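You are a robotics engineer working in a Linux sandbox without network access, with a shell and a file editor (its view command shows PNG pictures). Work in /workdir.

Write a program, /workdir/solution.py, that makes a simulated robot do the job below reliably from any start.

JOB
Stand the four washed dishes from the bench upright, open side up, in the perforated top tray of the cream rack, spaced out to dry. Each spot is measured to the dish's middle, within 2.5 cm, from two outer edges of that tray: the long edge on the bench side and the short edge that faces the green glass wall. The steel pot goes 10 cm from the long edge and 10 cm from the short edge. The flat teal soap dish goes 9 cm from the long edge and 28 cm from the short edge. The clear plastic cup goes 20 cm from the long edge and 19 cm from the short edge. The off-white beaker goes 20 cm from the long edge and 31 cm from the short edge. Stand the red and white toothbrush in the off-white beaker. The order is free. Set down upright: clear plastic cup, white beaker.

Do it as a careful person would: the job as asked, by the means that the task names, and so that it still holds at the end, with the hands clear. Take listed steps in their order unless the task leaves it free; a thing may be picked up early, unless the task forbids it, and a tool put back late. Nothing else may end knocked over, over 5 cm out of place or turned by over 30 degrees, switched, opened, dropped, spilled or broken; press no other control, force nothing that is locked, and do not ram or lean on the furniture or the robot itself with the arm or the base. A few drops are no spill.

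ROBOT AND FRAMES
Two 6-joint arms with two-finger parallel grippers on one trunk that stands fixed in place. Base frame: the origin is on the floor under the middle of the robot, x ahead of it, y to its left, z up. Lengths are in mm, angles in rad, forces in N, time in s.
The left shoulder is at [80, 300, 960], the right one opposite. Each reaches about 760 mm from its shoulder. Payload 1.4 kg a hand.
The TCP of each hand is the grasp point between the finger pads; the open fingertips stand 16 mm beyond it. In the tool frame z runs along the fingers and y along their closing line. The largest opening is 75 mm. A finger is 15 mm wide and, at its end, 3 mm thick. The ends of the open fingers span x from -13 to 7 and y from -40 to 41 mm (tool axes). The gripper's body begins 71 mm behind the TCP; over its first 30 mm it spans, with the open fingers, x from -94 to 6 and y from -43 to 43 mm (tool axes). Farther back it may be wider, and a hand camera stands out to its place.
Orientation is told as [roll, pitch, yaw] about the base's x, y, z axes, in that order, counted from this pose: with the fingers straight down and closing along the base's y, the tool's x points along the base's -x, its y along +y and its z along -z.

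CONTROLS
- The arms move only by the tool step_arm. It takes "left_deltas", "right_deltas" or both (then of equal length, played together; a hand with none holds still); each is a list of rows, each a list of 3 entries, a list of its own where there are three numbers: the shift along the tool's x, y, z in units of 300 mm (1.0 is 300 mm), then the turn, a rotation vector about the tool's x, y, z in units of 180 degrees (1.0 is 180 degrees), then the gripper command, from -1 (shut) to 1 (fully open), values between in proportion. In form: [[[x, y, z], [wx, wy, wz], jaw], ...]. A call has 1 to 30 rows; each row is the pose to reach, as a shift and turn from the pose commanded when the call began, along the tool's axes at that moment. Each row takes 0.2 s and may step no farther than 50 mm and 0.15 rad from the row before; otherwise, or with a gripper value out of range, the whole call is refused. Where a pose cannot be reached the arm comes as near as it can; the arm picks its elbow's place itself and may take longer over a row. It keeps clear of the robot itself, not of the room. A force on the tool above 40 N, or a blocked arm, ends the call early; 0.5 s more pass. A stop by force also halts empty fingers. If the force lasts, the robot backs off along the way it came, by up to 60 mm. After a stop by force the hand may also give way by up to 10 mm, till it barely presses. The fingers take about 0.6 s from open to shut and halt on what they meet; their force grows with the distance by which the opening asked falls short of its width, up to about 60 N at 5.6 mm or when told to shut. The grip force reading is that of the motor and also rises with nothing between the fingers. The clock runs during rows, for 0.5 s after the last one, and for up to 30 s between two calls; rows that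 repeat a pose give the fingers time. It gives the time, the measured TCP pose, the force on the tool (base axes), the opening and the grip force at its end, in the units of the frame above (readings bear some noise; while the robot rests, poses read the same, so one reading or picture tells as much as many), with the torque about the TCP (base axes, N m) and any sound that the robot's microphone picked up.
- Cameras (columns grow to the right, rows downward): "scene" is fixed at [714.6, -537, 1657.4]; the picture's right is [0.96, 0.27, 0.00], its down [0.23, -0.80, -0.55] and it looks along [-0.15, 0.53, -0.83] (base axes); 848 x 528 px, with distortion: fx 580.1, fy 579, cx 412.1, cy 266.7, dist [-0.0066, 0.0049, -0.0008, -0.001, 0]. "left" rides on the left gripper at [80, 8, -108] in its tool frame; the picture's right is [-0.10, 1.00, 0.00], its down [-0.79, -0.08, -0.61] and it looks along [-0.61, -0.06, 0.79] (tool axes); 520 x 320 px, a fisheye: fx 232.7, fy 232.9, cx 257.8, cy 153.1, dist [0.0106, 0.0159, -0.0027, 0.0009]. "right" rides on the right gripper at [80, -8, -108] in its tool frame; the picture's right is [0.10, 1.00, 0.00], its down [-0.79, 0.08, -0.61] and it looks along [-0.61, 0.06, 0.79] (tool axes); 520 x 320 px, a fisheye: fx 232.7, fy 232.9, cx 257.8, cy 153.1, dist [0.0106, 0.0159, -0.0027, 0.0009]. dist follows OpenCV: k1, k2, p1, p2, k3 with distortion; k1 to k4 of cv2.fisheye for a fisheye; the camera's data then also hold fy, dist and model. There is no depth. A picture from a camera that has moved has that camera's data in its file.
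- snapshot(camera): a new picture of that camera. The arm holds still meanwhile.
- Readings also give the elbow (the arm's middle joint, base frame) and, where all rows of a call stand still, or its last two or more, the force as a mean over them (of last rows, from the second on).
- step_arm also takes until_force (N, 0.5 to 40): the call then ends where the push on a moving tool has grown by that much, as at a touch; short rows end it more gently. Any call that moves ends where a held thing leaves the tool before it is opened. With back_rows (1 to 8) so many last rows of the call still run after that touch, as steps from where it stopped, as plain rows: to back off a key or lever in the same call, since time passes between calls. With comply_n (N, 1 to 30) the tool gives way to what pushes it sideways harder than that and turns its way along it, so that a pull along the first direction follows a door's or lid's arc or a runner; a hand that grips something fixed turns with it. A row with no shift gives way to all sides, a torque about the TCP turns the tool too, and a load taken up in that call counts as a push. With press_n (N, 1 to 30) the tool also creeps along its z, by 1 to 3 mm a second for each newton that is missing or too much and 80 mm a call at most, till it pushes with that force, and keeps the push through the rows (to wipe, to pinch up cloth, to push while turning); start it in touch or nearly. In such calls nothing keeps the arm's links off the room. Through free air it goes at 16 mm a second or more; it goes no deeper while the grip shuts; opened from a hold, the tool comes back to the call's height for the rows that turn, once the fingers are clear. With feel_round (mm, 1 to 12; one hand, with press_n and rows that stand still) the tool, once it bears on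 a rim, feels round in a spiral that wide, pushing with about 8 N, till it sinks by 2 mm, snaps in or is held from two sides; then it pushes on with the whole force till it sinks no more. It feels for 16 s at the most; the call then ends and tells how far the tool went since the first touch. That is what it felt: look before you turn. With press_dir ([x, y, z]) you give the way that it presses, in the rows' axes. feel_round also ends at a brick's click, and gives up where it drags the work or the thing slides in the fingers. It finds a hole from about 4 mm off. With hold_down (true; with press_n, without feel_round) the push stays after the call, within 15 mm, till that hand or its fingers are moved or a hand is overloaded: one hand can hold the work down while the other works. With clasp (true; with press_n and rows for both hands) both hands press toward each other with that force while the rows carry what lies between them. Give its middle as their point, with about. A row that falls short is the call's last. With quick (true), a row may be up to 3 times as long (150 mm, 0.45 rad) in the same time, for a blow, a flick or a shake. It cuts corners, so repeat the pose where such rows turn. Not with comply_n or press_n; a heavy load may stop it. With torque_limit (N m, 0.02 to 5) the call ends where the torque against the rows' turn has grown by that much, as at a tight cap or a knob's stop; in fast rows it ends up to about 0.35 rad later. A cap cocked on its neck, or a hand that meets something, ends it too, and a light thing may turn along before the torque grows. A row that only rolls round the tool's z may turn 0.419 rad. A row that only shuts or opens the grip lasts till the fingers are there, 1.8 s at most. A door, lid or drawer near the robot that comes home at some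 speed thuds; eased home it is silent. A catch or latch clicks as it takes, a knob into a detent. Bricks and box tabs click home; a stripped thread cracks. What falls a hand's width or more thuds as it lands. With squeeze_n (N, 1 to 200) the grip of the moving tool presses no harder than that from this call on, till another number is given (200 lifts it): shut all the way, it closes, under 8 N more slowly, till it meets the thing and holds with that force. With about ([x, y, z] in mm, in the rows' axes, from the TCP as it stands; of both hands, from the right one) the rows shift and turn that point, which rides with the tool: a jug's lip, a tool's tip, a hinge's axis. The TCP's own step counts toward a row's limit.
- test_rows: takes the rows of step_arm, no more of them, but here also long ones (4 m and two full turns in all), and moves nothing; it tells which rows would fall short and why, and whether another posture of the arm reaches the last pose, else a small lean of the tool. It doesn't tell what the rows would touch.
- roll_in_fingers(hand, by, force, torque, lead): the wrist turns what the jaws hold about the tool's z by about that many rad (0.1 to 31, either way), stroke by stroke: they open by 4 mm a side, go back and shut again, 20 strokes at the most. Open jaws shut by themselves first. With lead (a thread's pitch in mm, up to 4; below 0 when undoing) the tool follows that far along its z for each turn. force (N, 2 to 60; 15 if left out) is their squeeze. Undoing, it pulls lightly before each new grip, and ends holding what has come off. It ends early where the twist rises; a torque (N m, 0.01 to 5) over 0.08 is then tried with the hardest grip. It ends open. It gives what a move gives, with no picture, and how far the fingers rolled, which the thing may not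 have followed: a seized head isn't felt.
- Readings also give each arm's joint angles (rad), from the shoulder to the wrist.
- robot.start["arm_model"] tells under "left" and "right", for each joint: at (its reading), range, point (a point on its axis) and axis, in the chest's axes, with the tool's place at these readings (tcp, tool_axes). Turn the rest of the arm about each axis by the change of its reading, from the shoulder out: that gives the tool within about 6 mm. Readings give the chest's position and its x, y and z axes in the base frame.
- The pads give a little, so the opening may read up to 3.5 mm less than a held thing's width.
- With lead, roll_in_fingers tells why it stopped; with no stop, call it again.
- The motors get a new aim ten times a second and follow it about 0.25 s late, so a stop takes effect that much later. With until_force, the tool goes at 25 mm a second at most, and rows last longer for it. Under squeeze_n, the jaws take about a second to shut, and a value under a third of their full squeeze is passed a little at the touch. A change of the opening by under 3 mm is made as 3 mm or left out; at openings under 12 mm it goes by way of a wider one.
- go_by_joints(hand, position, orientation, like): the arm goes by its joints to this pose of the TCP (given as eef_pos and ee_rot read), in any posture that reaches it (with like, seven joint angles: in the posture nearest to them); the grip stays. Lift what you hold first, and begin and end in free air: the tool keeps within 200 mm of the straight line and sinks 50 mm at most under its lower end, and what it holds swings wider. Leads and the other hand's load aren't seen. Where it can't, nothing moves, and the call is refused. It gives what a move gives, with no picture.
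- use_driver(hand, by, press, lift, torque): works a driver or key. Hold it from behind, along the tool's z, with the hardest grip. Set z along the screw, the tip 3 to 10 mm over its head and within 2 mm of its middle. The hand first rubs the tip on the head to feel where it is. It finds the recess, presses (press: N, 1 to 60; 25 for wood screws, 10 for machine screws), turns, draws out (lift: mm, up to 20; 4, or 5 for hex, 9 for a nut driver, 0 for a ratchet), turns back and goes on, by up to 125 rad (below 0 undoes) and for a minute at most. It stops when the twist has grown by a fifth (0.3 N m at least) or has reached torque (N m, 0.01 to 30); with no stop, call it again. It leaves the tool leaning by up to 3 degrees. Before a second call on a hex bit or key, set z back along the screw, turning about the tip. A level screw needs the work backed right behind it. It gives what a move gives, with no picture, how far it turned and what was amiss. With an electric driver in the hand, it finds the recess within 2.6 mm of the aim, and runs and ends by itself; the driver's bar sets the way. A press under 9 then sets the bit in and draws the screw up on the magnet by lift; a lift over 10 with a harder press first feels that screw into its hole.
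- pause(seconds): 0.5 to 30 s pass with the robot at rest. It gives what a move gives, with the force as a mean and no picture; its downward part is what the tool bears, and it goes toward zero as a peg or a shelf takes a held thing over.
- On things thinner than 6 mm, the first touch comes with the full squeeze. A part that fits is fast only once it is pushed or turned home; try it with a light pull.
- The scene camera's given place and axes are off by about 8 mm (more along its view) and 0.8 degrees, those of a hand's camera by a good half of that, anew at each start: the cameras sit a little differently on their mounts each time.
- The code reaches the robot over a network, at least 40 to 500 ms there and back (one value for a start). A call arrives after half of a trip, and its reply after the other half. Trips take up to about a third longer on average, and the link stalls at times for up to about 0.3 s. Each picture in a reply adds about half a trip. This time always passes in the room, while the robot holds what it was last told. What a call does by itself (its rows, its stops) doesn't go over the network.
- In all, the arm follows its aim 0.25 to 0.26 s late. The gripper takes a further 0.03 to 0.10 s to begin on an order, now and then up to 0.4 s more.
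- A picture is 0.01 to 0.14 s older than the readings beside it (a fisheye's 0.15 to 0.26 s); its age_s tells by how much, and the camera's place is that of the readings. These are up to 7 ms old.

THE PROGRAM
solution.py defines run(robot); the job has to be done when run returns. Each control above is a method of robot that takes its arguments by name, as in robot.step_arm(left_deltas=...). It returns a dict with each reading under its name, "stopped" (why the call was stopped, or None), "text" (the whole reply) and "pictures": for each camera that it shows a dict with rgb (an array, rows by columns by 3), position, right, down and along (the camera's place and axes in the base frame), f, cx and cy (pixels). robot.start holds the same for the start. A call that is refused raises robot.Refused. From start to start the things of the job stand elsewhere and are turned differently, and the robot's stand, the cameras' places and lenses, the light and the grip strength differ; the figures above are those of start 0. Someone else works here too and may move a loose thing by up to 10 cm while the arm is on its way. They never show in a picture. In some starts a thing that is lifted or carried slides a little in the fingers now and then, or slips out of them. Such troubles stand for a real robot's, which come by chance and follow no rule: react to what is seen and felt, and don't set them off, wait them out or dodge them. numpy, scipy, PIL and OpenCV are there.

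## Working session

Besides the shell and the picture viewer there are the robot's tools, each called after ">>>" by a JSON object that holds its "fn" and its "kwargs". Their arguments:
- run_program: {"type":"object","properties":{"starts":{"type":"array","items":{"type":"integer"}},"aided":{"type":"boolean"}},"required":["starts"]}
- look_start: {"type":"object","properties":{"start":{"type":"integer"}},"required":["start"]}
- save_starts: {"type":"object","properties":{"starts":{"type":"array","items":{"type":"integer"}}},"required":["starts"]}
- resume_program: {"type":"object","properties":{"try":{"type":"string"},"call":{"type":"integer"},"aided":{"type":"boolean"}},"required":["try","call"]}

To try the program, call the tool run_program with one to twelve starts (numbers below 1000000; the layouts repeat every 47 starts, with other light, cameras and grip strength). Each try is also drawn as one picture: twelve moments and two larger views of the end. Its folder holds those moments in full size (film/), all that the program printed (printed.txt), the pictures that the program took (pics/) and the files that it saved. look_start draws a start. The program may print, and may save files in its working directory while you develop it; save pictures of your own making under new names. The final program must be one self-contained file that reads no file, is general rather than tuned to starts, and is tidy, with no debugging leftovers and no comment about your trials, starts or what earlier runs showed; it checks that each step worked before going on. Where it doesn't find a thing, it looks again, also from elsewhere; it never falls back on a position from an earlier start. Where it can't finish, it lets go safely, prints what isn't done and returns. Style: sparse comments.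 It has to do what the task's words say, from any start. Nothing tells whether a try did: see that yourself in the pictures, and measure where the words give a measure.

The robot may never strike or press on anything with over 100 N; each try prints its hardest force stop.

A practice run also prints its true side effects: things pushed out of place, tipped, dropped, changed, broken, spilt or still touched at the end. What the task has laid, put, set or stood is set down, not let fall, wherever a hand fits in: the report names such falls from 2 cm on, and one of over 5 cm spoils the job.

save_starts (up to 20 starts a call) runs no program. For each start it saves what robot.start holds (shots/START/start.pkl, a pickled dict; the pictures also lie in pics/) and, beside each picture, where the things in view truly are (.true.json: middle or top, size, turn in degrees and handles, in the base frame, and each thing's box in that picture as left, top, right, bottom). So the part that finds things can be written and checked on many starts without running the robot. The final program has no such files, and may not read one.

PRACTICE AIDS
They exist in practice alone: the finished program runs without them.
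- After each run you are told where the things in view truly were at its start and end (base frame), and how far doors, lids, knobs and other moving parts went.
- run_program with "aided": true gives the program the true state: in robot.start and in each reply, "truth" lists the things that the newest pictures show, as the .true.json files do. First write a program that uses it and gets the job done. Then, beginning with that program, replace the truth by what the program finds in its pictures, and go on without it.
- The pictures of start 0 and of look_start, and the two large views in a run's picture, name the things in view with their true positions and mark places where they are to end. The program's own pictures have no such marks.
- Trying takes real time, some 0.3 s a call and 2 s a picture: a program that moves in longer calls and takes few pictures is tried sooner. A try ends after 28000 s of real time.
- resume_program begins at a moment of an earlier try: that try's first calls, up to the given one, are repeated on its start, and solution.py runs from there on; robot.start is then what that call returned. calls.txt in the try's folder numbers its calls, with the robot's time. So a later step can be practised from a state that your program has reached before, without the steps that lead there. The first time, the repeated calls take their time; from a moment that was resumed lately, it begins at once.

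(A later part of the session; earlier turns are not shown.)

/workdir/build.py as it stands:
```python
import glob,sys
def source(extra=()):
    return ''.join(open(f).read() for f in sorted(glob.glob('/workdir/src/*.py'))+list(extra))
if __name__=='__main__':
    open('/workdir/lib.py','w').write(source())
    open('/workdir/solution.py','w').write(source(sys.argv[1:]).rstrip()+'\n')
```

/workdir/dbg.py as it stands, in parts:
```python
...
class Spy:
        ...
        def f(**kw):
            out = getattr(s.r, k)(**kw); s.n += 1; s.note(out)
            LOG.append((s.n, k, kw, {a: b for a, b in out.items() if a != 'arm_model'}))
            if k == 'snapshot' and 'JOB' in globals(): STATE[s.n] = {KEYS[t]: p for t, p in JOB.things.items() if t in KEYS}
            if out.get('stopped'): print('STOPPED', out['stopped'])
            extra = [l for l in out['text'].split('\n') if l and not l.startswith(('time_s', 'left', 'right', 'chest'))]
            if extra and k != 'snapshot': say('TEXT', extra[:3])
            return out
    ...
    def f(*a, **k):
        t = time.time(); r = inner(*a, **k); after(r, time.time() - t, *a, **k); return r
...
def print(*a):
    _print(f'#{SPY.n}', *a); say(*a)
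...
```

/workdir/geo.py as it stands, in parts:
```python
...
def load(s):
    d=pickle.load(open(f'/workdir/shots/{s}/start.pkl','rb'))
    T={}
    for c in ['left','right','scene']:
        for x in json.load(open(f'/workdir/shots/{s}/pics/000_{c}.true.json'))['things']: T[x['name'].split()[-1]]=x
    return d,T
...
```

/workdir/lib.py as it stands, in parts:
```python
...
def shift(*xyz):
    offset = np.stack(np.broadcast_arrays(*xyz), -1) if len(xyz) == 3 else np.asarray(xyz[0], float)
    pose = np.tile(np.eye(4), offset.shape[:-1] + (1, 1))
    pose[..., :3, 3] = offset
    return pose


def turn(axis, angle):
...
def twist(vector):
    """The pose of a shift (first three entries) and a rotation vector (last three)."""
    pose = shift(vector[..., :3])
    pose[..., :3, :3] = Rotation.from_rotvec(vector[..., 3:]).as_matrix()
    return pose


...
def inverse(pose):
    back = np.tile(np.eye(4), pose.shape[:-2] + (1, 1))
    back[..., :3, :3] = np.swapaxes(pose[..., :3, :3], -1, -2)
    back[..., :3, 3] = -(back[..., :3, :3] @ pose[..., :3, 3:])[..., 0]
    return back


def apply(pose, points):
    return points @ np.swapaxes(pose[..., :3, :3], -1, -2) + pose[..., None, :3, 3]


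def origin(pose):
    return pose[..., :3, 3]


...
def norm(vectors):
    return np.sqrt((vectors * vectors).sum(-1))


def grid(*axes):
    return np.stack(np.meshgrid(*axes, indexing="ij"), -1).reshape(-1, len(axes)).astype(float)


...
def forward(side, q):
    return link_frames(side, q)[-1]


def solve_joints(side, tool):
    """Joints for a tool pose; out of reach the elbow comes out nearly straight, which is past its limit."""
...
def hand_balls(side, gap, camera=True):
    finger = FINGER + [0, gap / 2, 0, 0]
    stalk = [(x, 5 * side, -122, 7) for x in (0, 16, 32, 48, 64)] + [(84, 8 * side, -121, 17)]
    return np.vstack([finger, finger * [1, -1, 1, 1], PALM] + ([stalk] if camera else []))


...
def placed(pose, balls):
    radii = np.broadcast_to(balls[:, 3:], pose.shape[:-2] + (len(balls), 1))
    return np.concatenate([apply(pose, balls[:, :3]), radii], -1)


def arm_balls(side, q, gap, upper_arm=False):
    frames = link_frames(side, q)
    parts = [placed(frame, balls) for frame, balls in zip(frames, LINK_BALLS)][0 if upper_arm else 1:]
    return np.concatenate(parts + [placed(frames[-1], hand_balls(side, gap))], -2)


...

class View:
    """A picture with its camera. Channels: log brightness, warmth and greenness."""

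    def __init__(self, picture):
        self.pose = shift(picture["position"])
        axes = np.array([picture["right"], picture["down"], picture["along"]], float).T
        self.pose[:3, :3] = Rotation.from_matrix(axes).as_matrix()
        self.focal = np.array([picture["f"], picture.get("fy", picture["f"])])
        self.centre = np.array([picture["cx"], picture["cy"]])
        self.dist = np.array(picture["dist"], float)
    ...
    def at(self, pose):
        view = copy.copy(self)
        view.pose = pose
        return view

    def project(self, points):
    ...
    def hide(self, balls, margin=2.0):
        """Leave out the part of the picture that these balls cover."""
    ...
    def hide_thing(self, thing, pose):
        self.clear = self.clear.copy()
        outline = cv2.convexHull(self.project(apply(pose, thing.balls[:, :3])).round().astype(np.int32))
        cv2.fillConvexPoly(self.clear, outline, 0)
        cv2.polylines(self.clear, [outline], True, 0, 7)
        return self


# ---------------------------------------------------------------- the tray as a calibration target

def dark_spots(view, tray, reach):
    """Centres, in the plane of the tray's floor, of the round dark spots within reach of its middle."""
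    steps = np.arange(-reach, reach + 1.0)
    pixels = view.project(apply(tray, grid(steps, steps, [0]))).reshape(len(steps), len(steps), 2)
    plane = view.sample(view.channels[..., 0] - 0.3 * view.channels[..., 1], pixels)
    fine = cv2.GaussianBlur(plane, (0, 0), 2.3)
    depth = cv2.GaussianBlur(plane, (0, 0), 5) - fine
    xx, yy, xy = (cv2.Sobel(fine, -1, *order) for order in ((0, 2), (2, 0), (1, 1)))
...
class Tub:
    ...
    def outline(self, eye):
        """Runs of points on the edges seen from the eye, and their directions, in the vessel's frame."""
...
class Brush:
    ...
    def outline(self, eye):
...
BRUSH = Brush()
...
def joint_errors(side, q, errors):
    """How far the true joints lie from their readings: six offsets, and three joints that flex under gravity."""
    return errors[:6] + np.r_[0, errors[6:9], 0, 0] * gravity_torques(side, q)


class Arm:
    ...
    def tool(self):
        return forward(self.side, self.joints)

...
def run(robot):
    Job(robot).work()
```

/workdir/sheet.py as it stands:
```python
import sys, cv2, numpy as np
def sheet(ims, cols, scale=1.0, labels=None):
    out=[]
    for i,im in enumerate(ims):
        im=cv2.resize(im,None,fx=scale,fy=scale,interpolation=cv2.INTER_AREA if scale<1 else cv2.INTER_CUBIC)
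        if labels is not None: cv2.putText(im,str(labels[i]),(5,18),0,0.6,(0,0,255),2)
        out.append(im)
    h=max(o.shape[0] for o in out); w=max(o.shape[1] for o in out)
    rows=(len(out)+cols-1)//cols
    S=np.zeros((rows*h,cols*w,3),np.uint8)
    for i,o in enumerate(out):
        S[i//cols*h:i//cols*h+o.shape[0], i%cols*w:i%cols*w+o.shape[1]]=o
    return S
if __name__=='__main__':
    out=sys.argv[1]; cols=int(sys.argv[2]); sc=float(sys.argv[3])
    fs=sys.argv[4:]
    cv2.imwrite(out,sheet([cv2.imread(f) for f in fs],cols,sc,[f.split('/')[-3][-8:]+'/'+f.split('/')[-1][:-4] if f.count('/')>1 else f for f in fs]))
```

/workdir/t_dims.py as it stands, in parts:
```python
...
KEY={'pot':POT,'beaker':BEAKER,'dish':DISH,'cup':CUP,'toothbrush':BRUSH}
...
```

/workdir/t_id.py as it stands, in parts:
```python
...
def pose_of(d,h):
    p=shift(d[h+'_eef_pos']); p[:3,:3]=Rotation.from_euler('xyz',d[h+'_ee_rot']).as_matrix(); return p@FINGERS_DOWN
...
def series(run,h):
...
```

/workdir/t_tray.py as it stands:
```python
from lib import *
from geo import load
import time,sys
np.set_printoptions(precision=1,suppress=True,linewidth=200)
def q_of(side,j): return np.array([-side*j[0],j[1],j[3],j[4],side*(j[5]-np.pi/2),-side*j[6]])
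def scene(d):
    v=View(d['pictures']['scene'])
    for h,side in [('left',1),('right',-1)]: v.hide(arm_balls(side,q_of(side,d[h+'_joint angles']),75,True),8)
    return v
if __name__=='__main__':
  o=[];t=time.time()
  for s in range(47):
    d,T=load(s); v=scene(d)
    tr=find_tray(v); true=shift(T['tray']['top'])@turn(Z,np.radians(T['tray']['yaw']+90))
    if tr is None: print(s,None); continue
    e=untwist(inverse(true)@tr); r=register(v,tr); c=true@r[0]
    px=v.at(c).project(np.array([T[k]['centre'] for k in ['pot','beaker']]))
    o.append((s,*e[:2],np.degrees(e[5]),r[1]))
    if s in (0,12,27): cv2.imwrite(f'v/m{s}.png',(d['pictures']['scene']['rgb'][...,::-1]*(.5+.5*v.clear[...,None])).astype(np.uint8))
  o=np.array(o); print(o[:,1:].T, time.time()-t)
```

View /workdir/runs/011_start6/film.png

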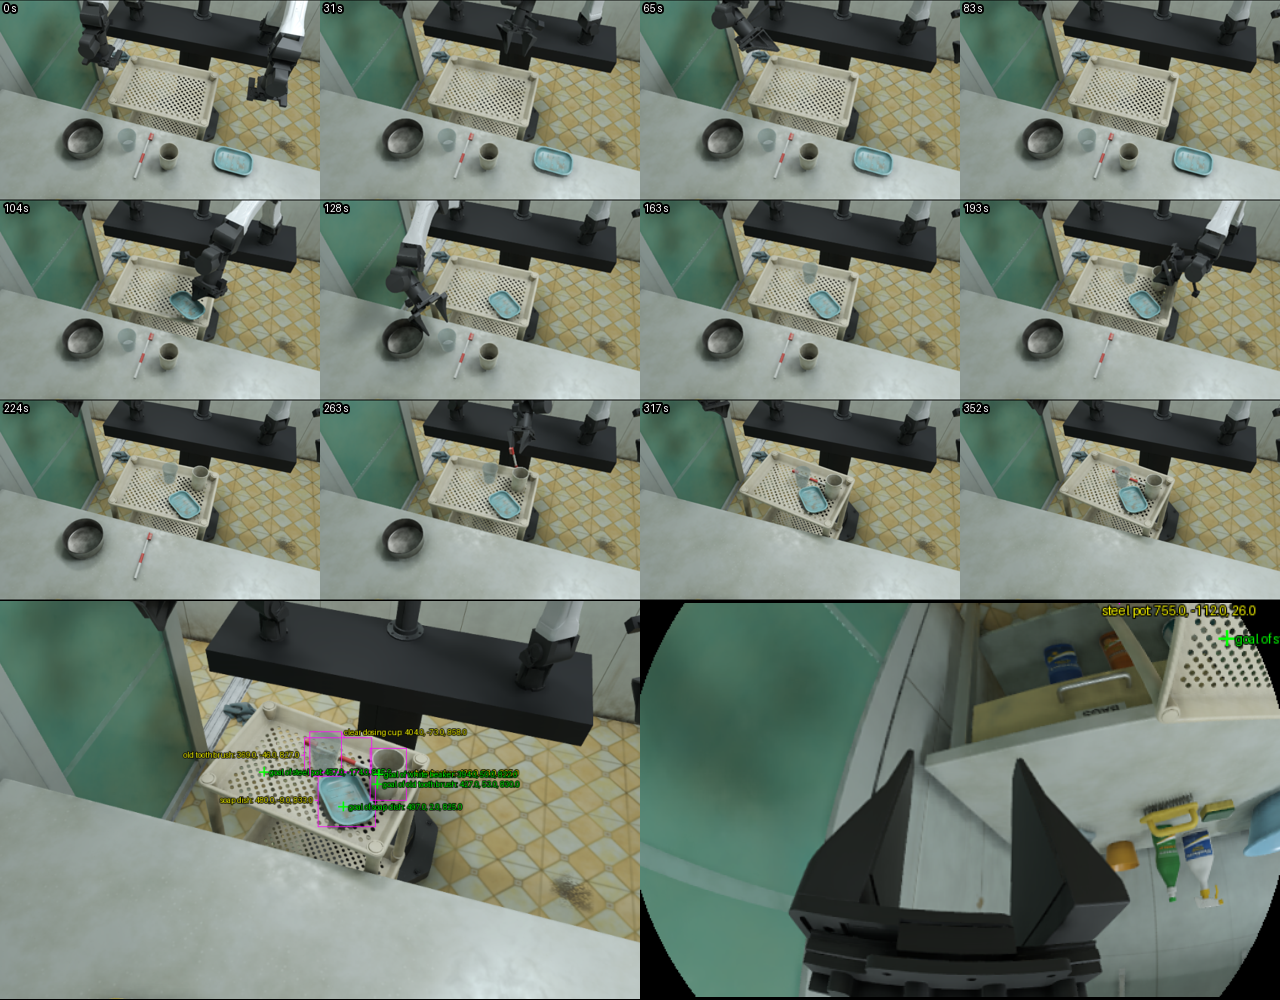

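```bash
cd /workdir
cat > logs.py <<'EOF'
from t_id import *
from t_dims import KEY
import glob
class Log:
    def __init__(s,run):
        s.run=run; s.L=L=pickle.load(open(f'runs/{run}/log.pkl','rb')); s.tray=L['tray']; s.calls={n:(k,kw,r) for n,k,kw,r in L['log']}
        s.truths={}; seen={}; s.reads={}; last=L['start']
        for t in L['start'].get('truth') or []: seen[t['name'].split()[-1]]=t
        for n,k,kw,r in L['log']:
            for t in r.get('truth') or []: seen[t['name'].split()[-1]]=t
            if 'left_eef_pos' in r: last=r
            s.truths[n]=dict(seen); s.reads[n]=last
    def rgb(s,n): k,kw,r=s.calls[n]; return r['pictures'][kw['camera']]['rgb']
    def cam(s,n): return s.calls[n][1].get('camera')
    def view(s,n):
        h=s.cam(n); v=View(s.calls[n][2]['pictures'][h]); r=s.reads[n]
        if h=='scene':
            v.pose=s.L['scene']
            for i,(a,side) in enumerate((('left',1),('right',-1))):
                q=solve_joints(side,pose_of(r,a)); v.hide(arm_balls(side,q+joint_errors(side,q,s.L['errors'][i]),r[a+'_finger_gap'],True),8)
            return v
        i=int(h=='right'); side=1-2*i; e=s.L['errors'][i]; m=s.L['mounts'][i]
        q=solve_joints(side,v.pose@inverse(m)); v.tool=forward(side,q+joint_errors(side,q,e)); v.pose=v.tool@m@twist(e[9:]); v.gap=r[h+'_finger_gap']
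        return v.hide(placed(v.tool,hand_balls(side,v.gap,camera=False)),.5)
    def gauge(s,n):
        tr=s.truths[1]['tray']; return s.tray@inverse(shift(tr['top'])@turn(Z,np.radians(tr['yaw']+90)))
    def centre(s,n,k): return apply(s.gauge(n),np.array([s.truths[n][k]['centre']],float))[0]
    def fits(s): return s.L['fits']
def overlay(v,rgb,items,half=None,sc=2,dim=True):
    im=cv2.resize(rgb[...,::-1],None,fx=sc,fy=sc,interpolation=cv2.INTER_CUBIC); pts=[]
    if dim:
        m=cv2.resize(v.clear,None,fx=sc,fy=sc,interpolation=0); im[cv2.morphologyEx(m,cv2.MORPH_GRADIENT,np.ones((2,2),np.uint8))>0]=(255,128,0)
    for (th,p),c in zip(items,[(0,255,0),(255,0,255),(0,255,255),(0,0,255),(255,255,0)]):
        P=v.project(apply(p,th.outline(origin(inverse(p)@v.pose))[0].reshape(-1,3))); pts.append(P)
        for u in P: cv2.circle(im,tuple(((u+.5)*sc-.5).round().astype(int).tolist()),1,c,-1)
    if half: c=np.clip((pts[0].min(0)+pts[0].max(0))/2,half,np.array(rgb.shape[1::-1])-half); return cv2.getRectSubPix(im,(int(2*half[0]*sc),int(2*half[1]*sc)),tuple((c*sc).tolist()))
    return im
def showfits(specs,cols=3,half=(110,100),sc=2):
    ims=[];lab=[]
    for run,n,*j in specs:
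        g=Log(run); f=[f for f in g.fits() if f[0]==n][j[0] if j else 0]; ims.append(overlay(g.view(n),g.rgb(n),[(KEY[f[1]],f[4][0])],half,sc)); lab.append(f'{run[9:]}#{n} q{f[4][1]:.2f}')
    cv2.imwrite('v/a.png',sheet(ims,cols,labels=lab))
EOF
python3 - <<'EOF'
from logs import *
side,S=series('011_start6','right')
for s in S:
    if 173<=s['n']<=183: print(s['n'],'cmd',np.degrees(s['c'][-1]).round(1),'read',np.degrees(s['q']).round(1),'cart',origin(s['P'][-1])-origin(forward(side,s['q'])))
EOF
grep -h "fit tooth" runs/011_start{17,24,105,148,60,1}/dbg.txt | cut -c1-110 | awk 'NR<=2 || NR>8'
```

```text
173 cmd [  3.7  62.6  46.3  35.3  22.8 -34.2] read [  3.3  61.1  48.5  34.2  23.3 -34.3] cart [ 1.47  2.67 -4.81]
174 cmd [  3.7  62.8  45.4  36.1  22.5 -34.2] read [  3.5  61.5  46.9  35.1  23.  -34.4] cart [ 0.01  1.15 -6.33]
175 cmd [  3.6  62.5  46.3  35.8  22.5 -34.2] read [  3.5  61.6  46.7  35.2  22.8 -34.1] cart [-2.39  0.5  -7.83]
176 cmd [  3.6  61.9  47.6  35.4  22.8 -34.4] read [  3.4  61.7  48.5  34.9  22.8 -34.1] cart [1.59 1.7  2.75]
177 cmd [  4.2  65.6  43.4  36.2  22.3 -33.8] read [  4.   64.4  44.9  35.3  22.7 -34.1] cart [-0.02  1.06 -5.17]
178 cmd [  4.   65.1  43.   36.1  22.3 -33.7] read [  3.9  64.8  43.2  36.1  22.7 -33.9] cart [-0.13  0.66 -2.84]
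179 cmd [  4.   65.1  43.   36.1  22.3 -33.7] read [  4.   64.8  42.8  35.7  22.  -33.9] cart [-3.48  1.15 -5.76]
180 cmd [  3.7  61.8  40.7  40.4  22.2 -34.4] read [  3.8  63.8  41.6  40.8  22.  -34.1] cart [ 8.34 -0.   27.25]
181 cmd [  3.5  59.9  41.2  39.   22.5 -34.6] read [  3.4  60.7  41.2  39.8  21.7 -34.1] cart [ 3.54  3.7  10.18]
182 cmd [  3.8  61.1  42.   38.6  23.  -34.7] read [  3.6  60.8  41.2  39.1  21.9 -34.5] cart [-2.55  5.27 -7.19]
183 cmd [  3.9  62.2  43.   38.9  23.3 -34.4] read [  3.7  61.5  41.9  38.3  22.2 -34.7] cart [ -8.42   4.6  -14.83]
#120 fit toothbrush q 0.15 seen 15 moved [ 1.9  1.5  1.1  0.   0.  -0.2] err [2.2 1.1 1.1] tilt 90/90
#128 fit toothbrush q 0.11 seen 15 moved [-1.4 -0.8 -1.   0.   0.  -1.5] err [-1.4 -1.  -1. ] tilt 90/90
#180 fit toothbrush q 0.20 seen 13 moved [ 1.  -0.6  0.9  0.   0.  -1.7] err [ 0.4 -1.5  0.9] tilt 90/90
#138 fit toothbrush q 0.32 seen 15 moved [6.  3.9 2.2 0.  0.  1. ] err [7.4 4.7 2.2] tilt 90/90
#140 fit toothbrush q 0.31 seen 15 moved [-0.  -6.  -0.5  0.   0.   0.2] err [ 7.5 -1.3  1.7] tilt 90/90
#155 fit toothbrush q 0.31 seen 15 moved [6.  5.5 2.3 0.  0.  0.1] err [6.9 5.5 2.3] tilt 90/90
#157 fit toothbrush q 0.30 seen 15 moved [-0.6 -7.3 -0.5  0.   0.   1.4] err [ 6.6 -1.8  1.9] tilt 90/90
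#172 fit toothbrush q 0.35 seen 15 moved [5.8 5.7 1.7 0.  0.  0.8] err [6.2 7.  1.7] tilt 90/90
#174 fit toothbrush q 0.31 seen 15 moved [-0.4 -7.  -0.7  0.   0.   1. ] err [6.8 0.  1.1] tilt 90/90
#189 fit toothbrush q 0.38 seen 15 moved [7.  4.1 2.9 0.  0.  0. ] err [7.5 5.5 2.9] tilt 90/90
#191 fit toothbrush q 0.31 seen 15 moved [-0.6 -2.5 -2.2  0.   0.   1.4] err [7.3 2.9 0.8] tilt 90/90
#122 fit toothbrush q 0.37 seen 15 moved [5.4 1.1 1.  0.  0.  0.4] err [7.8 2.  1. ] tilt 90/90
#124 fit toothbrush q 0.31 seen 15 moved [ 0.8 -2.6  0.2  0.   0.   0.2] err [ 8.5 -0.5  1.2] tilt 90/90
#132 fit toothbrush q 0.53 seen 3 moved [ 0.2 -3.2 -2.5 -3.   5.6  0. ] err [ 9.6 -3.8  0.1] tilt 89/84
#132 fit toothbrush q 0.51 seen 5 moved [ -7.2   8.2 -19.9   3.6  18.7   5.7] err [  2.9   6.9 -17.1] tilt 89/
#135 fit toothbrush q 0.46 seen 2 moved [-0.1  0.2 -0.7  0.   1.3  0.3] err [ 4.9  3.9 -5.8] tilt 14/19
#135 fit toothbrush q 0.52 seen 3 moved [ 0.6  0.1 -0.7 -0.7  1.5  0.5] err [ 5.1  4.  -6.4] tilt 14/19
#121 fit toothbrush q 0.46 seen 15 moved [ 6.7  2.6  2.8  0.   0.  -0.1] err [5.  1.1 2.8] tilt 90/90
#123 fit toothbrush q 0.42 seen 15 moved [ 2.1 -2.6  1.2  0.   0.  -0.2] err [ 7.1 -1.5  4. ] tilt 90/90
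#133 fit toothbrush q 0.42 seen 5 moved [-3.6 -0.6  2.8  1.4 -1.7 -1.8] err [ 1.5 -1.7  5.9] tilt 90/88
#133 fit toothbrush q 0.49 seen 3 moved [-5.2 -9.8  3.6 -9.3 15.5 -3.7] err [  1.5 -10.    5.8] tilt 90/75
#136 fit toothbrush q 0.39 seen 3 moved [ 0.3 -2.2  2.   0.2  0.3 -1.4] err [ 0.2 10.5 11.5] tilt 24/19
#136 fit toothbrush q 0.26 seen 2 moved [ 3.9  7.8  9.  -5.1 -2.6  8.1] err [-8.2  2.5  6. ] tilt 24/11
#123 fit toothbrush q 0.44 seen 15 moved [ 4.6  3.1  2.2  0.   0.  -0.5] err [2.3 3.1 2.2] tilt 90/90
#125 fit toothbrush q 0.44 seen 15 moved [ 2.6  1.5 -0.2  0.   0.   0.1] err [5.  4.6 2. ] tilt 90/90
#135 fit toothbrush q 0.51 seen 4 moved [ 0.2  0.9  3.5  0.5 -0.7  0.2] err [3.4 3.4 4.1] tilt 89/89
#135 fit toothbrush q 0.19 seen 6 moved [ -7.9  -6.7 -16.4   4.1  20.6  -7.6] err [ -1.1  -5.6 -16. ] tilt 89/
#138 fit toothbrush q 0.42 seen 5 moved [-0.8 -0.1 -0.1  2.   0.1 -0.2] err [-2.1 -4.2 -0.7] tilt 17/18
#138 fit toothbrush q 0.25 seen 8 moved [-10.2   6.1 -16.5   5.8  20.8  -1.2] err [13.2  4.   7.3] tilt 17/25
```

```bash
cd /workdir && python3 - <<'EOF'
from logs import *
showfits([('011_start17',120),('011_start105',138),('011_start105',140),('011_start148',122),('011_start148',135),('011_start6',184)],3,(105,130),2)
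EOF
```

```text
(no output)
```

View /workdir/v/a.png

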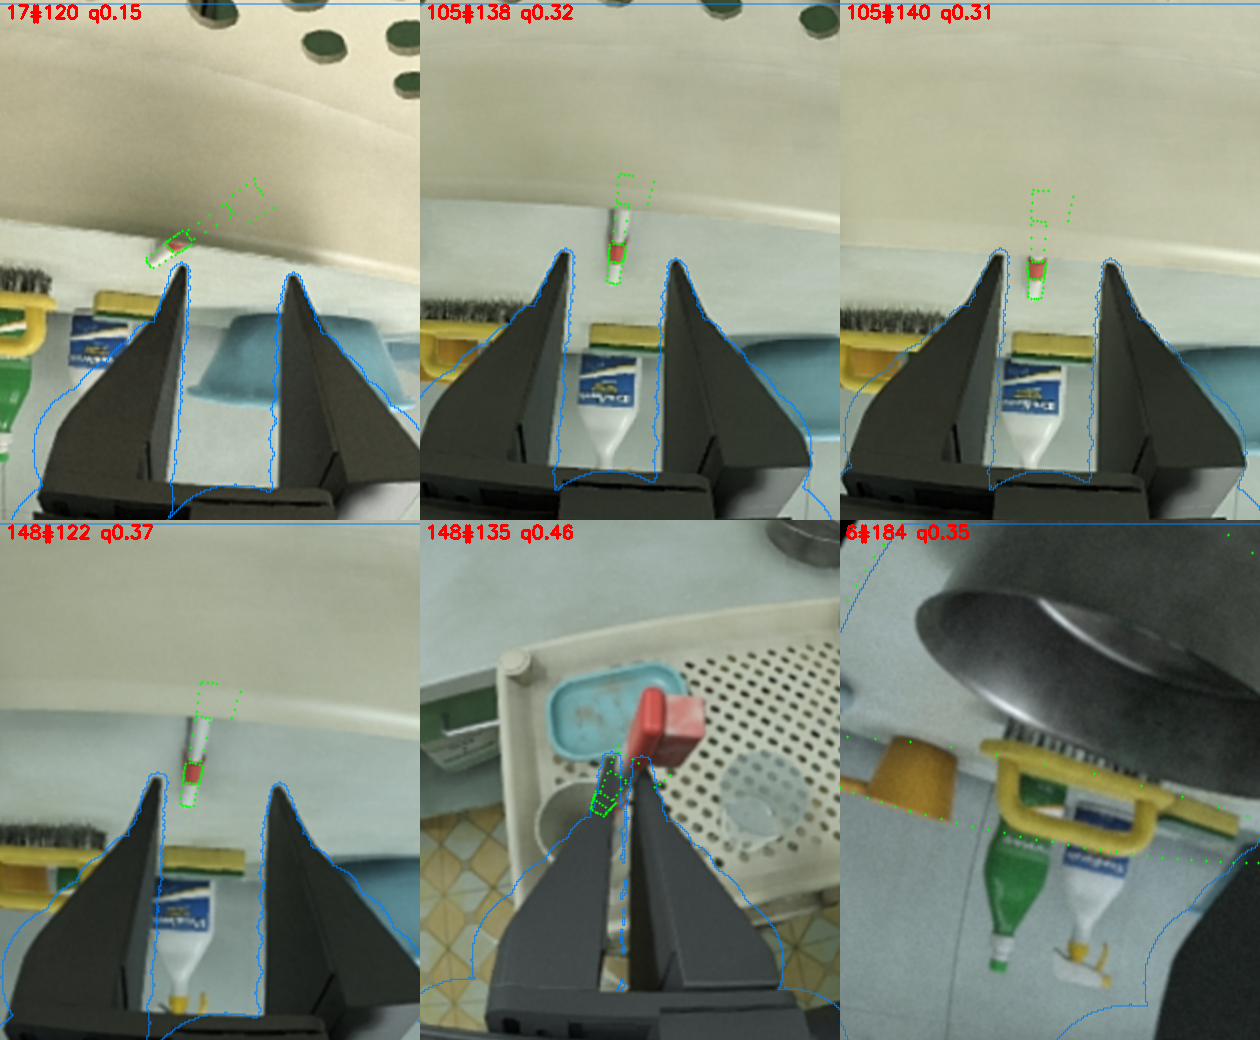

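```bash
cd /workdir && f(){ awk -F'[# ]' -v a=$2 -v b=$3 '$2>=a && $2<=b' runs/011_start$1/dbg.txt | grep -v SURVEY | cut -c1-125; }; echo 60; f 60 126 149; echo 105; f 105 64 73 | grep -v send; echo 190; f 190 158 180 | tail -n +3; grep SURVEY runs/011_start190/dbg.txt | tail -2 | head -1 | cut -c1-400
```

```text
60
#126    send 1 miss [ 0.8 -0.  -0.3] F [6.8, 3.5, 1.9] gap 32.9
#127    send 3 miss [ 0.9  1.  -1.3] F [5.8, 3.8, 2.0] gap 32.9
#128    send 2 miss [0.4 1.1 1.9] F [6.4, 4.1, 2.3] gap 32.9
#129    send 2 miss [-0.2  0.9  4.9] F [7.6, 4.1, 4.6] gap 32.9
#130    send 1 miss [-0.2  0.   0.5] F [0.1, 0.9, 2.1] gap 32.9
#130 down [-0.5  0.9 -1.8]
#131    send 1 miss [1.6 0.9 0.5] F [1.6, 0.7, 2.0] gap 6.3
#131 grip 0 gap 6.3 F 25.8 miss [1.6 0.9 0.5]
#132    send 9 miss [ 1.7 -0.3 -0.2] F [2.4, 1.9, -1.4] gap 6.3
#133 fit toothbrush q 0.42 seen 5 moved [-3.6 -0.6  2.8  1.4 -1.7 -1.8] err [ 1.5 -1.7  5.9] tilt 90/88
#133 fit toothbrush q 0.49 seen 3 moved [-5.2 -9.8  3.6 -9.3 15.5 -3.7] err [  1.5 -10.    5.8] tilt 90/75
#134    send 27 miss [-0.7  1.   1. ] F [4.9, 7.6, 2.8] gap 6.3
#135    send 10 miss [-0.5 -0.8  0.5] F [1.9, 6.1, 3.0] gap 6.3
#136 fit toothbrush q 0.39 seen 3 moved [ 0.3 -2.2  2.   0.2  0.3 -1.4] err [ 0.2 10.5 11.5] tilt 24/19
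#136 fit toothbrush q 0.26 seen 2 moved [ 3.9  7.8  9.  -5.1 -2.6  8.1] err [-8.2  2.5  6. ] tilt 24/11
#137    send 1 miss [-0.7 -1.2  1.7] F [-1.8, -3.5, -1.2] gap 6.3
#138    send 1 miss [-0.4 -0.3 -1.4] F [-1.5, -4.7, -1.8] gap 6.3
#139    send 7 miss [ 3.4 -2.4  2.2] F [0.7, 1.0, 1.1] gap 5.9
#140    send 5 miss [-0.4  0.6 -1.8] F [1.0, 3.4, 2.0] gap 5.9
#141    send 2 miss [-0.5  1.5 -0.7] F [0.5, 0.5, 1.7] gap 5.9
#142    send 1 miss [-0.8  1.3 -0.5] F [0.2, 1.6, 2.7] gap 5.9
#143    send 1 miss [-0.9  1.4 -0.3] F [0.0, -1.0, 2.4] gap 5.9
#144    send 1 miss [-0.9  1.1 -0.6] F [0.3, 0.2, 0.8] gap 5.9
#145    send 1 miss [-0.3  0.5 -0.5] F [0.7, -0.1, 2.1] gap 5.9
#145 down [ -1.2   1.6 -11.7]
#146    send 4 miss [-1.5  0.9 -2.9] F [-0.3, -2.1, 0.4] gap 34.0
#146 grip 34 gap 34.0 F 0.1 miss [-1.5  0.9 -2.9]
#147    send 3 miss [-2.3  1.7 -1.5] F [0.7, 0.8, -2.8] gap 34.0
#148    send 3 miss [-1.5  0.3 -1.8] F [0.5, -2.3, -2.5] gap 34.0
105
#65 fit clear cup q 0.23 seen 29 moved [3.9 8.  3.8 0.  0.  0. ] err [54.6  6.6  4. ] tilt 0/0
#67 fit clear cup q 0.27 seen 29 moved [-0.9 -5.6 -4.3  0.   0.   0. ] err [53.7  1.  -0.3] tilt 0/0
#73 grip 0 gap 0.0 F 42.8 miss [ 0.  -1.5 -3.7]
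#73 the fingers missed the clear cup
190
#160    send 10 miss [0.2 2.8 0.7] F [-11.2, 1.0, -2.5] gap 49.1
#161    send 5 miss [ 2.2 -0.3  1.4] F [-0.7, -1.1, 1.1] gap 49.1
#162 fit steel pot q 0.40 seen 23 moved [-4.6 -1.4 -6.3  0.   0.   0. ] err [-6.3 -2.1 -6.5] tilt 0/0
#163    send 3 miss [-1.2  1.8 -0.2] F [3.9, 0.3, 1.9] gap 49.1
#164 fit steel pot q 0.41 seen 25 moved [ 0.4  2.6 -1.4  0.   0.   0. ] err [-5.9  0.5 -7.9] tilt 0/0
#165    send 2 miss [-2.2  2.1 -2. ] F [-15.3, -3.7, -1.0] gap 49.1
#166    send 1 miss [1.6 2.6 0.7] F [-7.0, -1.9, -0.9] gap 49.1
#167    send 1 miss [-1.9 -0.6 -8.9] F [-9.2, -1.0, -0.7] gap 49.1
#168    send 1 miss [-1.5 -0.3 -5.5] F [-5.4, -1.1, -2.0] gap 49.1
#169    send 5 miss [ 1.4 -0.3 -1.6] F [-16.8, -4.2, -1.1] gap 49.1
#170    send 1 miss [3.9 0.3 0.4] F [-6.1, -1.9, -0.3] gap 7.0
#170 grip 0 gap 7.0 F 54.6 miss [3.9 0.3 0.4]
#171    send 8 miss [ -8.5  -1.4 -16.4] F [-11.0, -1.8, -5.6] gap 7.0
#172    send 1 miss [0.2 0.1 1.6] F [7.4, 2.0, -1.8] gap 7.0
#173 fit steel pot q 0.44 seen 22 moved [ 0.9  4.  -4.4  0.6  1.1  2.4] err [ 1.7  0.2 -7.6] tilt 2/1
#173 fit steel pot q 0.43 seen 23 moved [ 1.2  4.1 -4.6  0.5  0.9  2.4] err [ 1.9  0.3 -7.8] tilt 2/1
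#174 STOPPED stopped in row 5 (right hand): the held thing left the tool; the commanded pose is now the measured one
#174 TEXT ['stopped in row 5 (right hand): the held thing left the tool; the commanded pose is now the measured one']
#174 the right arm was stopped: stopped in row 5 (right hand): the held thing left the tool; the commanded pose is now the me
#176    send 4 miss [ 0.3 -0.1  0.5] F [-4.8, -1.5, -0.8] gap 49.1
#176 grip 48.56 gap 49.1 F 0.1 miss [ 0.3 -0.1  0.5]
#177    send 3 miss [ 1.4 -0.5 -6.2] F [-0.1, 0.7, -2.5] gap 49.1
#178    send 15 miss [ 0.7 -0.5 18.9] F [2.4, -1.2, 2.5] gap 49.1
#179 PLAN steel pot ('right', 'cost 2.0 tilt 20 askew 0', [-49.0, -45.0, 41.0])
#180    send 10 miss [-6.4 -8.7 -8. ] F [-9.1, -1.5, -2.3] gap 49.1
#179 SURVEY [('dish', [41.0, 84.0, 3.0], 'err [-3.8 -2.1  3.6] tilt 0/0'), ('beaker', [-67.0, 119.0, 0.0], 'err [-4.9  8.  -0.4] tilt 0/0'), ('pot', [230.0, -165.0, -20.0], 'err [-0.2  0.4 -0.2] tilt 0/0'), ('toothbrush', [-73.0, 103.0, 85.0], 'err [ 2.3 13.   2.1] tilt 28/18'), ('cup', [-64.0, -4.0, 1.0], 'err [-0.5  0.6  1.4] tilt 0/0')]
```

```bash
cd /workdir && grep -h "fit beaker\|fit clear" runs/011_start{17,148}/dbg.txt | cut -c1-24 | tr '\n' ';'; python3 - <<'EOF'
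from logs import *
def nth(run,k,i): return (run,sorted({f[0] for f in Log(run).fits() if f[1]==k})[i])
showfits([nth('011_start17','beaker',0),nth('011_start148','beaker',1),nth('011_start148','beaker',4),nth('011_start17','cup',1),nth('011_start148','cup',3),nth('011_start105','cup',1)],3,(105,120),2)
EOF
```

```text
#68 fit clear cup q 0.47;#70 fit clear cup q 0.40;#76 fit clear cup q 0.49;#76 fit clear cup q 0.49;#79 fit clear cup q 0.45;#79 fit clear cup q 0.45;#90 fit clear cup q 0.39;#95 fit beaker q 0.27 se;#97 fit beaker q 0.32 se;#103 fit beaker q 0.42 s;#103 fit beaker q 0.43 s;#106 fit beaker q 0.44 s;#106 fit beaker q 0.44 s;#115 fit beaker q 0.33 s;#69 fit clear cup q 0.46;#71 fit clear cup q 0.46;#77 fit clear cup q 0.43;#77 fit clear cup q 0.44;#80 fit clear cup q 0.42;#80 fit clear cup q 0.44;#89 fit clear cup q 0.39;#94 fit beaker q 0.47 se;#96 fit beaker q 0.44 se;#103 fit beaker q 0.45 s;#103 fit beaker q 0.53 s;#106 fit beaker q 0.41 s;#106 fit beaker q 0.41 s;#117 fit beaker q 0.40 s;
```

View /workdir/v/a.png

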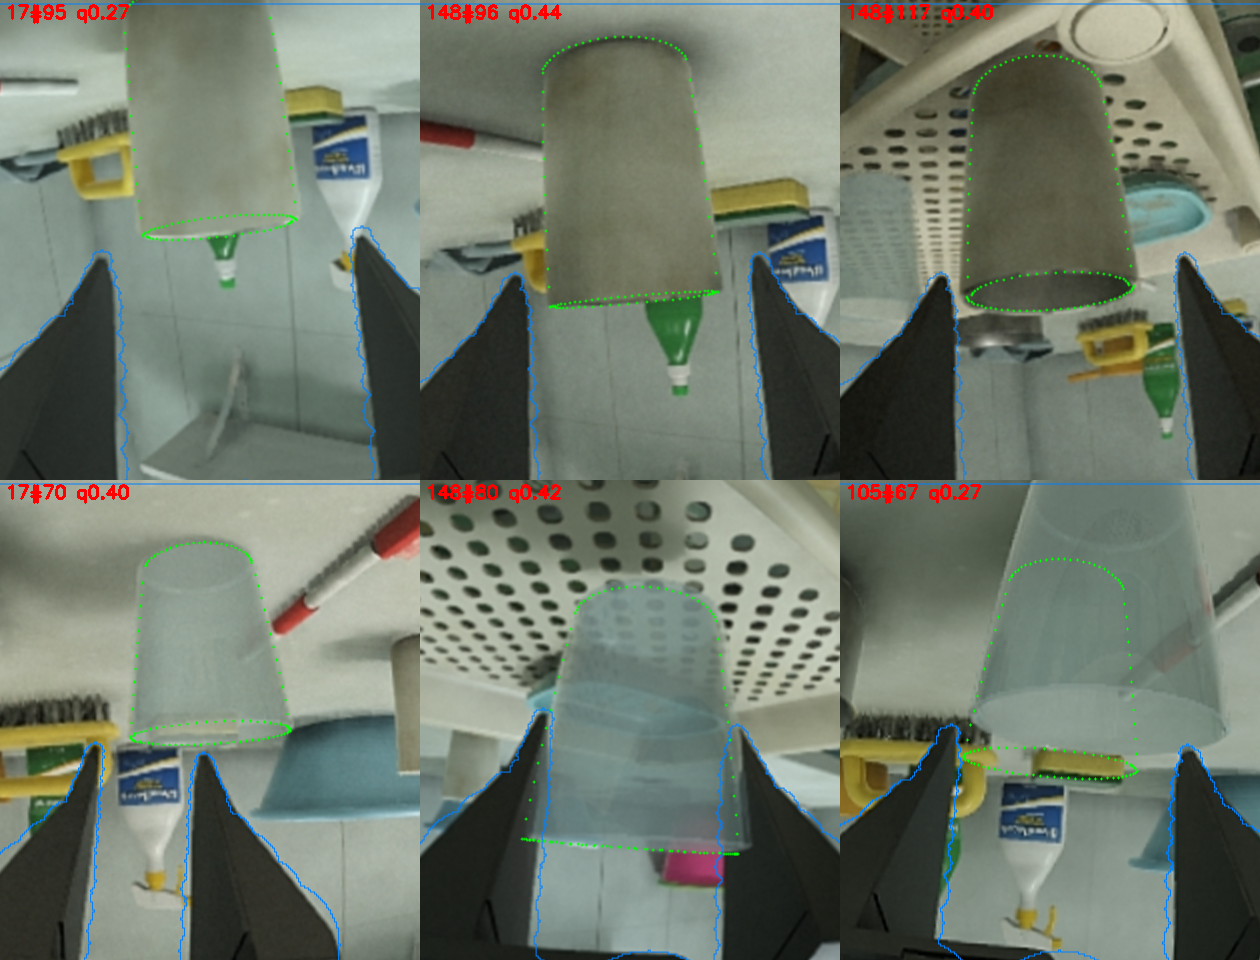

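```bash
cd /workdir
python3 - <<'EOF'
p='/workdir/src/b_camera.py'; s=open(p).read()
s=s.replace('''        cv2.polylines(self.clear, [outline], True, 0, 7)
        return self
''','''        cv2.polylines(self.clear, [outline], True, 0, 7)
        return self

    def facing(self, target, tray, things):
        """A copy without the tray's walls and the things that stand in front of this point."""
        view, eye = self.at(self.pose), origin(self.pose)
        walls = placed(tray, WALLS)
        view.hide(walls[norm(walls[:, :3] - eye) < norm(target - eye) - 10], 0.5)
        for thing, pose in things.items():
            if norm(apply(pose, thing.anchor[None])[0] - eye) < norm(target - eye):
                view.hide_thing(thing, pose)
        return view
''')
s=s.replace('''class View:
''','''WALLS = np.vstack([grid(np.linspace(-132, 132, 34), [-189, 189], np.arange(-9, 27, 7), [5]),
                   grid([-132, 132], np.linspace(-189, 189, 48), np.arange(-9, 27, 7), [5])])


class View:
''')
open(p,'w').write(s)
EOF
python3 build.py; cat > t_pres.py <<'EOF'
import lib
from logs import *
import os
def cases():
    if os.path.exists('/tmp/cases.pkl'): return pickle.load(open('/tmp/cases.pkl','rb'))
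    out=[]
    for run in sorted(glob.glob('runs/011_*')):
        g=Log(run[5:]); done=set()
        for n,k,vp,guess,r,tool in g.fits():
            if n in done: continue
            done.add(n); th=KEY[k]; t=g.truths[n][k]
            if g.view(n).gap<th.size*0+20 or abs(guess[2,2]-1)>1e-6 or (k in('cup','beaker') and g.view(n).gap<70 and g.view(n).gap>40): continue
            mid=np.array([0,3,5.]) if th is BRUSH else np.array([0,0,th.height/2])
            if norm(apply(guess,mid[None])[0]-g.centre(n,k))>14: continue
            others={KEY[a]:p for a,p in g.L['state'][n].items() if a!=k}
            v=g.view(n).facing(apply(guess,th.anchor[None])[0],g.tray,others)
            out.append((run[14:],n,k,v,guess,g.centre(n,k)-(apply(guess,mid[None])[0]-origin(guess)),g.tray))
    pickle.dump(out,open('/tmp/cases.pkl','wb')); return out
def bench(fitter,step=2):
    R={k:[[],[],[]] for k in KEY}; rng=np.random.default_rng(0)
    for run,n,k,v,guess,true,tray in cases()[::step]:
        th=KEY[k]; sp=(3.5,3.5,3.5,0,0,0 if th.is_round else .04)
        f=fitter([v],th,guess,sp); R[k][0].append(f.quality); R[k][2].append(origin(f.pose)-true)
        for j in range(2):
            a=rng.uniform(0,6.3); f=fitter([v],th,shift(np.array([np.cos(a),np.sin(a),0])*rng.uniform(25,70))@guess,sp)
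            if f.seen>8: R[k][1].append(f.quality)
        v.edge_maps.clear()
    for k,(a,b,e) in R.items():
        a,b=np.array(a),np.array(b); print(f'{k:10s} n{len(a)} present',np.percentile(a,[0,10,50]),'absent',np.percentile(b,[50,90,100]),'d',((a.mean()-b.mean())/np.hypot(a.std(),b.std())).round(2),'err',np.mean(e,0).round(1),np.std(e,0).round(1))
if __name__=='__main__':
    t=time.time(); print(len(cases())); bench(fit); print(time.time()-t)
EOF
python3 t_pres.py
```

```text
157
pot        n13 present [0.38 0.38 0.43] absent [0.17 0.23 0.3 ] d 4.12 err [-2.4  0.6 -3.6] [1.9 1.8 2. ]
beaker     n19 present [0.27 0.34 0.41] absent [0.17 0.26 0.36] d 2.36 err [-2.5  0.9 -0.5] [2.2 2.5 1. ]
dish       n18 present [0.58 0.58 0.62] absent [0.15 0.31 0.48] d 4.36 err [-2.   1.5  3. ] [2.2 2.9 1. ]
cup        n12 present [0.35 0.36 0.44] absent [0.18 0.24 0.26] d 3.47 err [-0.3 -0.2 -0.9] [0.9 2.8 1.1]
toothbrush n17 present [0.15 0.16 0.34] absent [0.18 0.43 0.45] d 0.58 err [3.6 0.3 0.9] [3.8 2.6 2.4]
28.42457604408264
```

```bash
cd /workdir && python3 - <<'EOF'
from logs import *
g=Log('011_start148'); print({k:(t.get('size'),t.get('centre')) for k,t in g.truths[1].items() if k in KEY})
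def nth(run,k,i): return (run,sorted({f[0] for f in Log(run).fits() if f[1]==k})[i])
showfits([nth('011_start148','pot',-1),nth('011_start233','pot',0),nth('011_start148','dish',-1),nth('011_start233','dish',0)],2,(200,120),1.6)
EOF
```

```text
{'pot': ([138.0, 135.0, 52.0], [678.0, -260.0, 826.0]), 'dish': ([122.0, 82.0, 17.0], [708.0, 211.0, 808.0]), 'cup': ([62.0, 60.0, 70.0], [647.0, -110.0, 835.0]), 'beaker': ([62.0, 60.0, 85.0], [703.0, 34.0, 843.0]), 'toothbrush': ([17.0, 11.0, 175.0], [665.0, -47.0, 805.0])}
```

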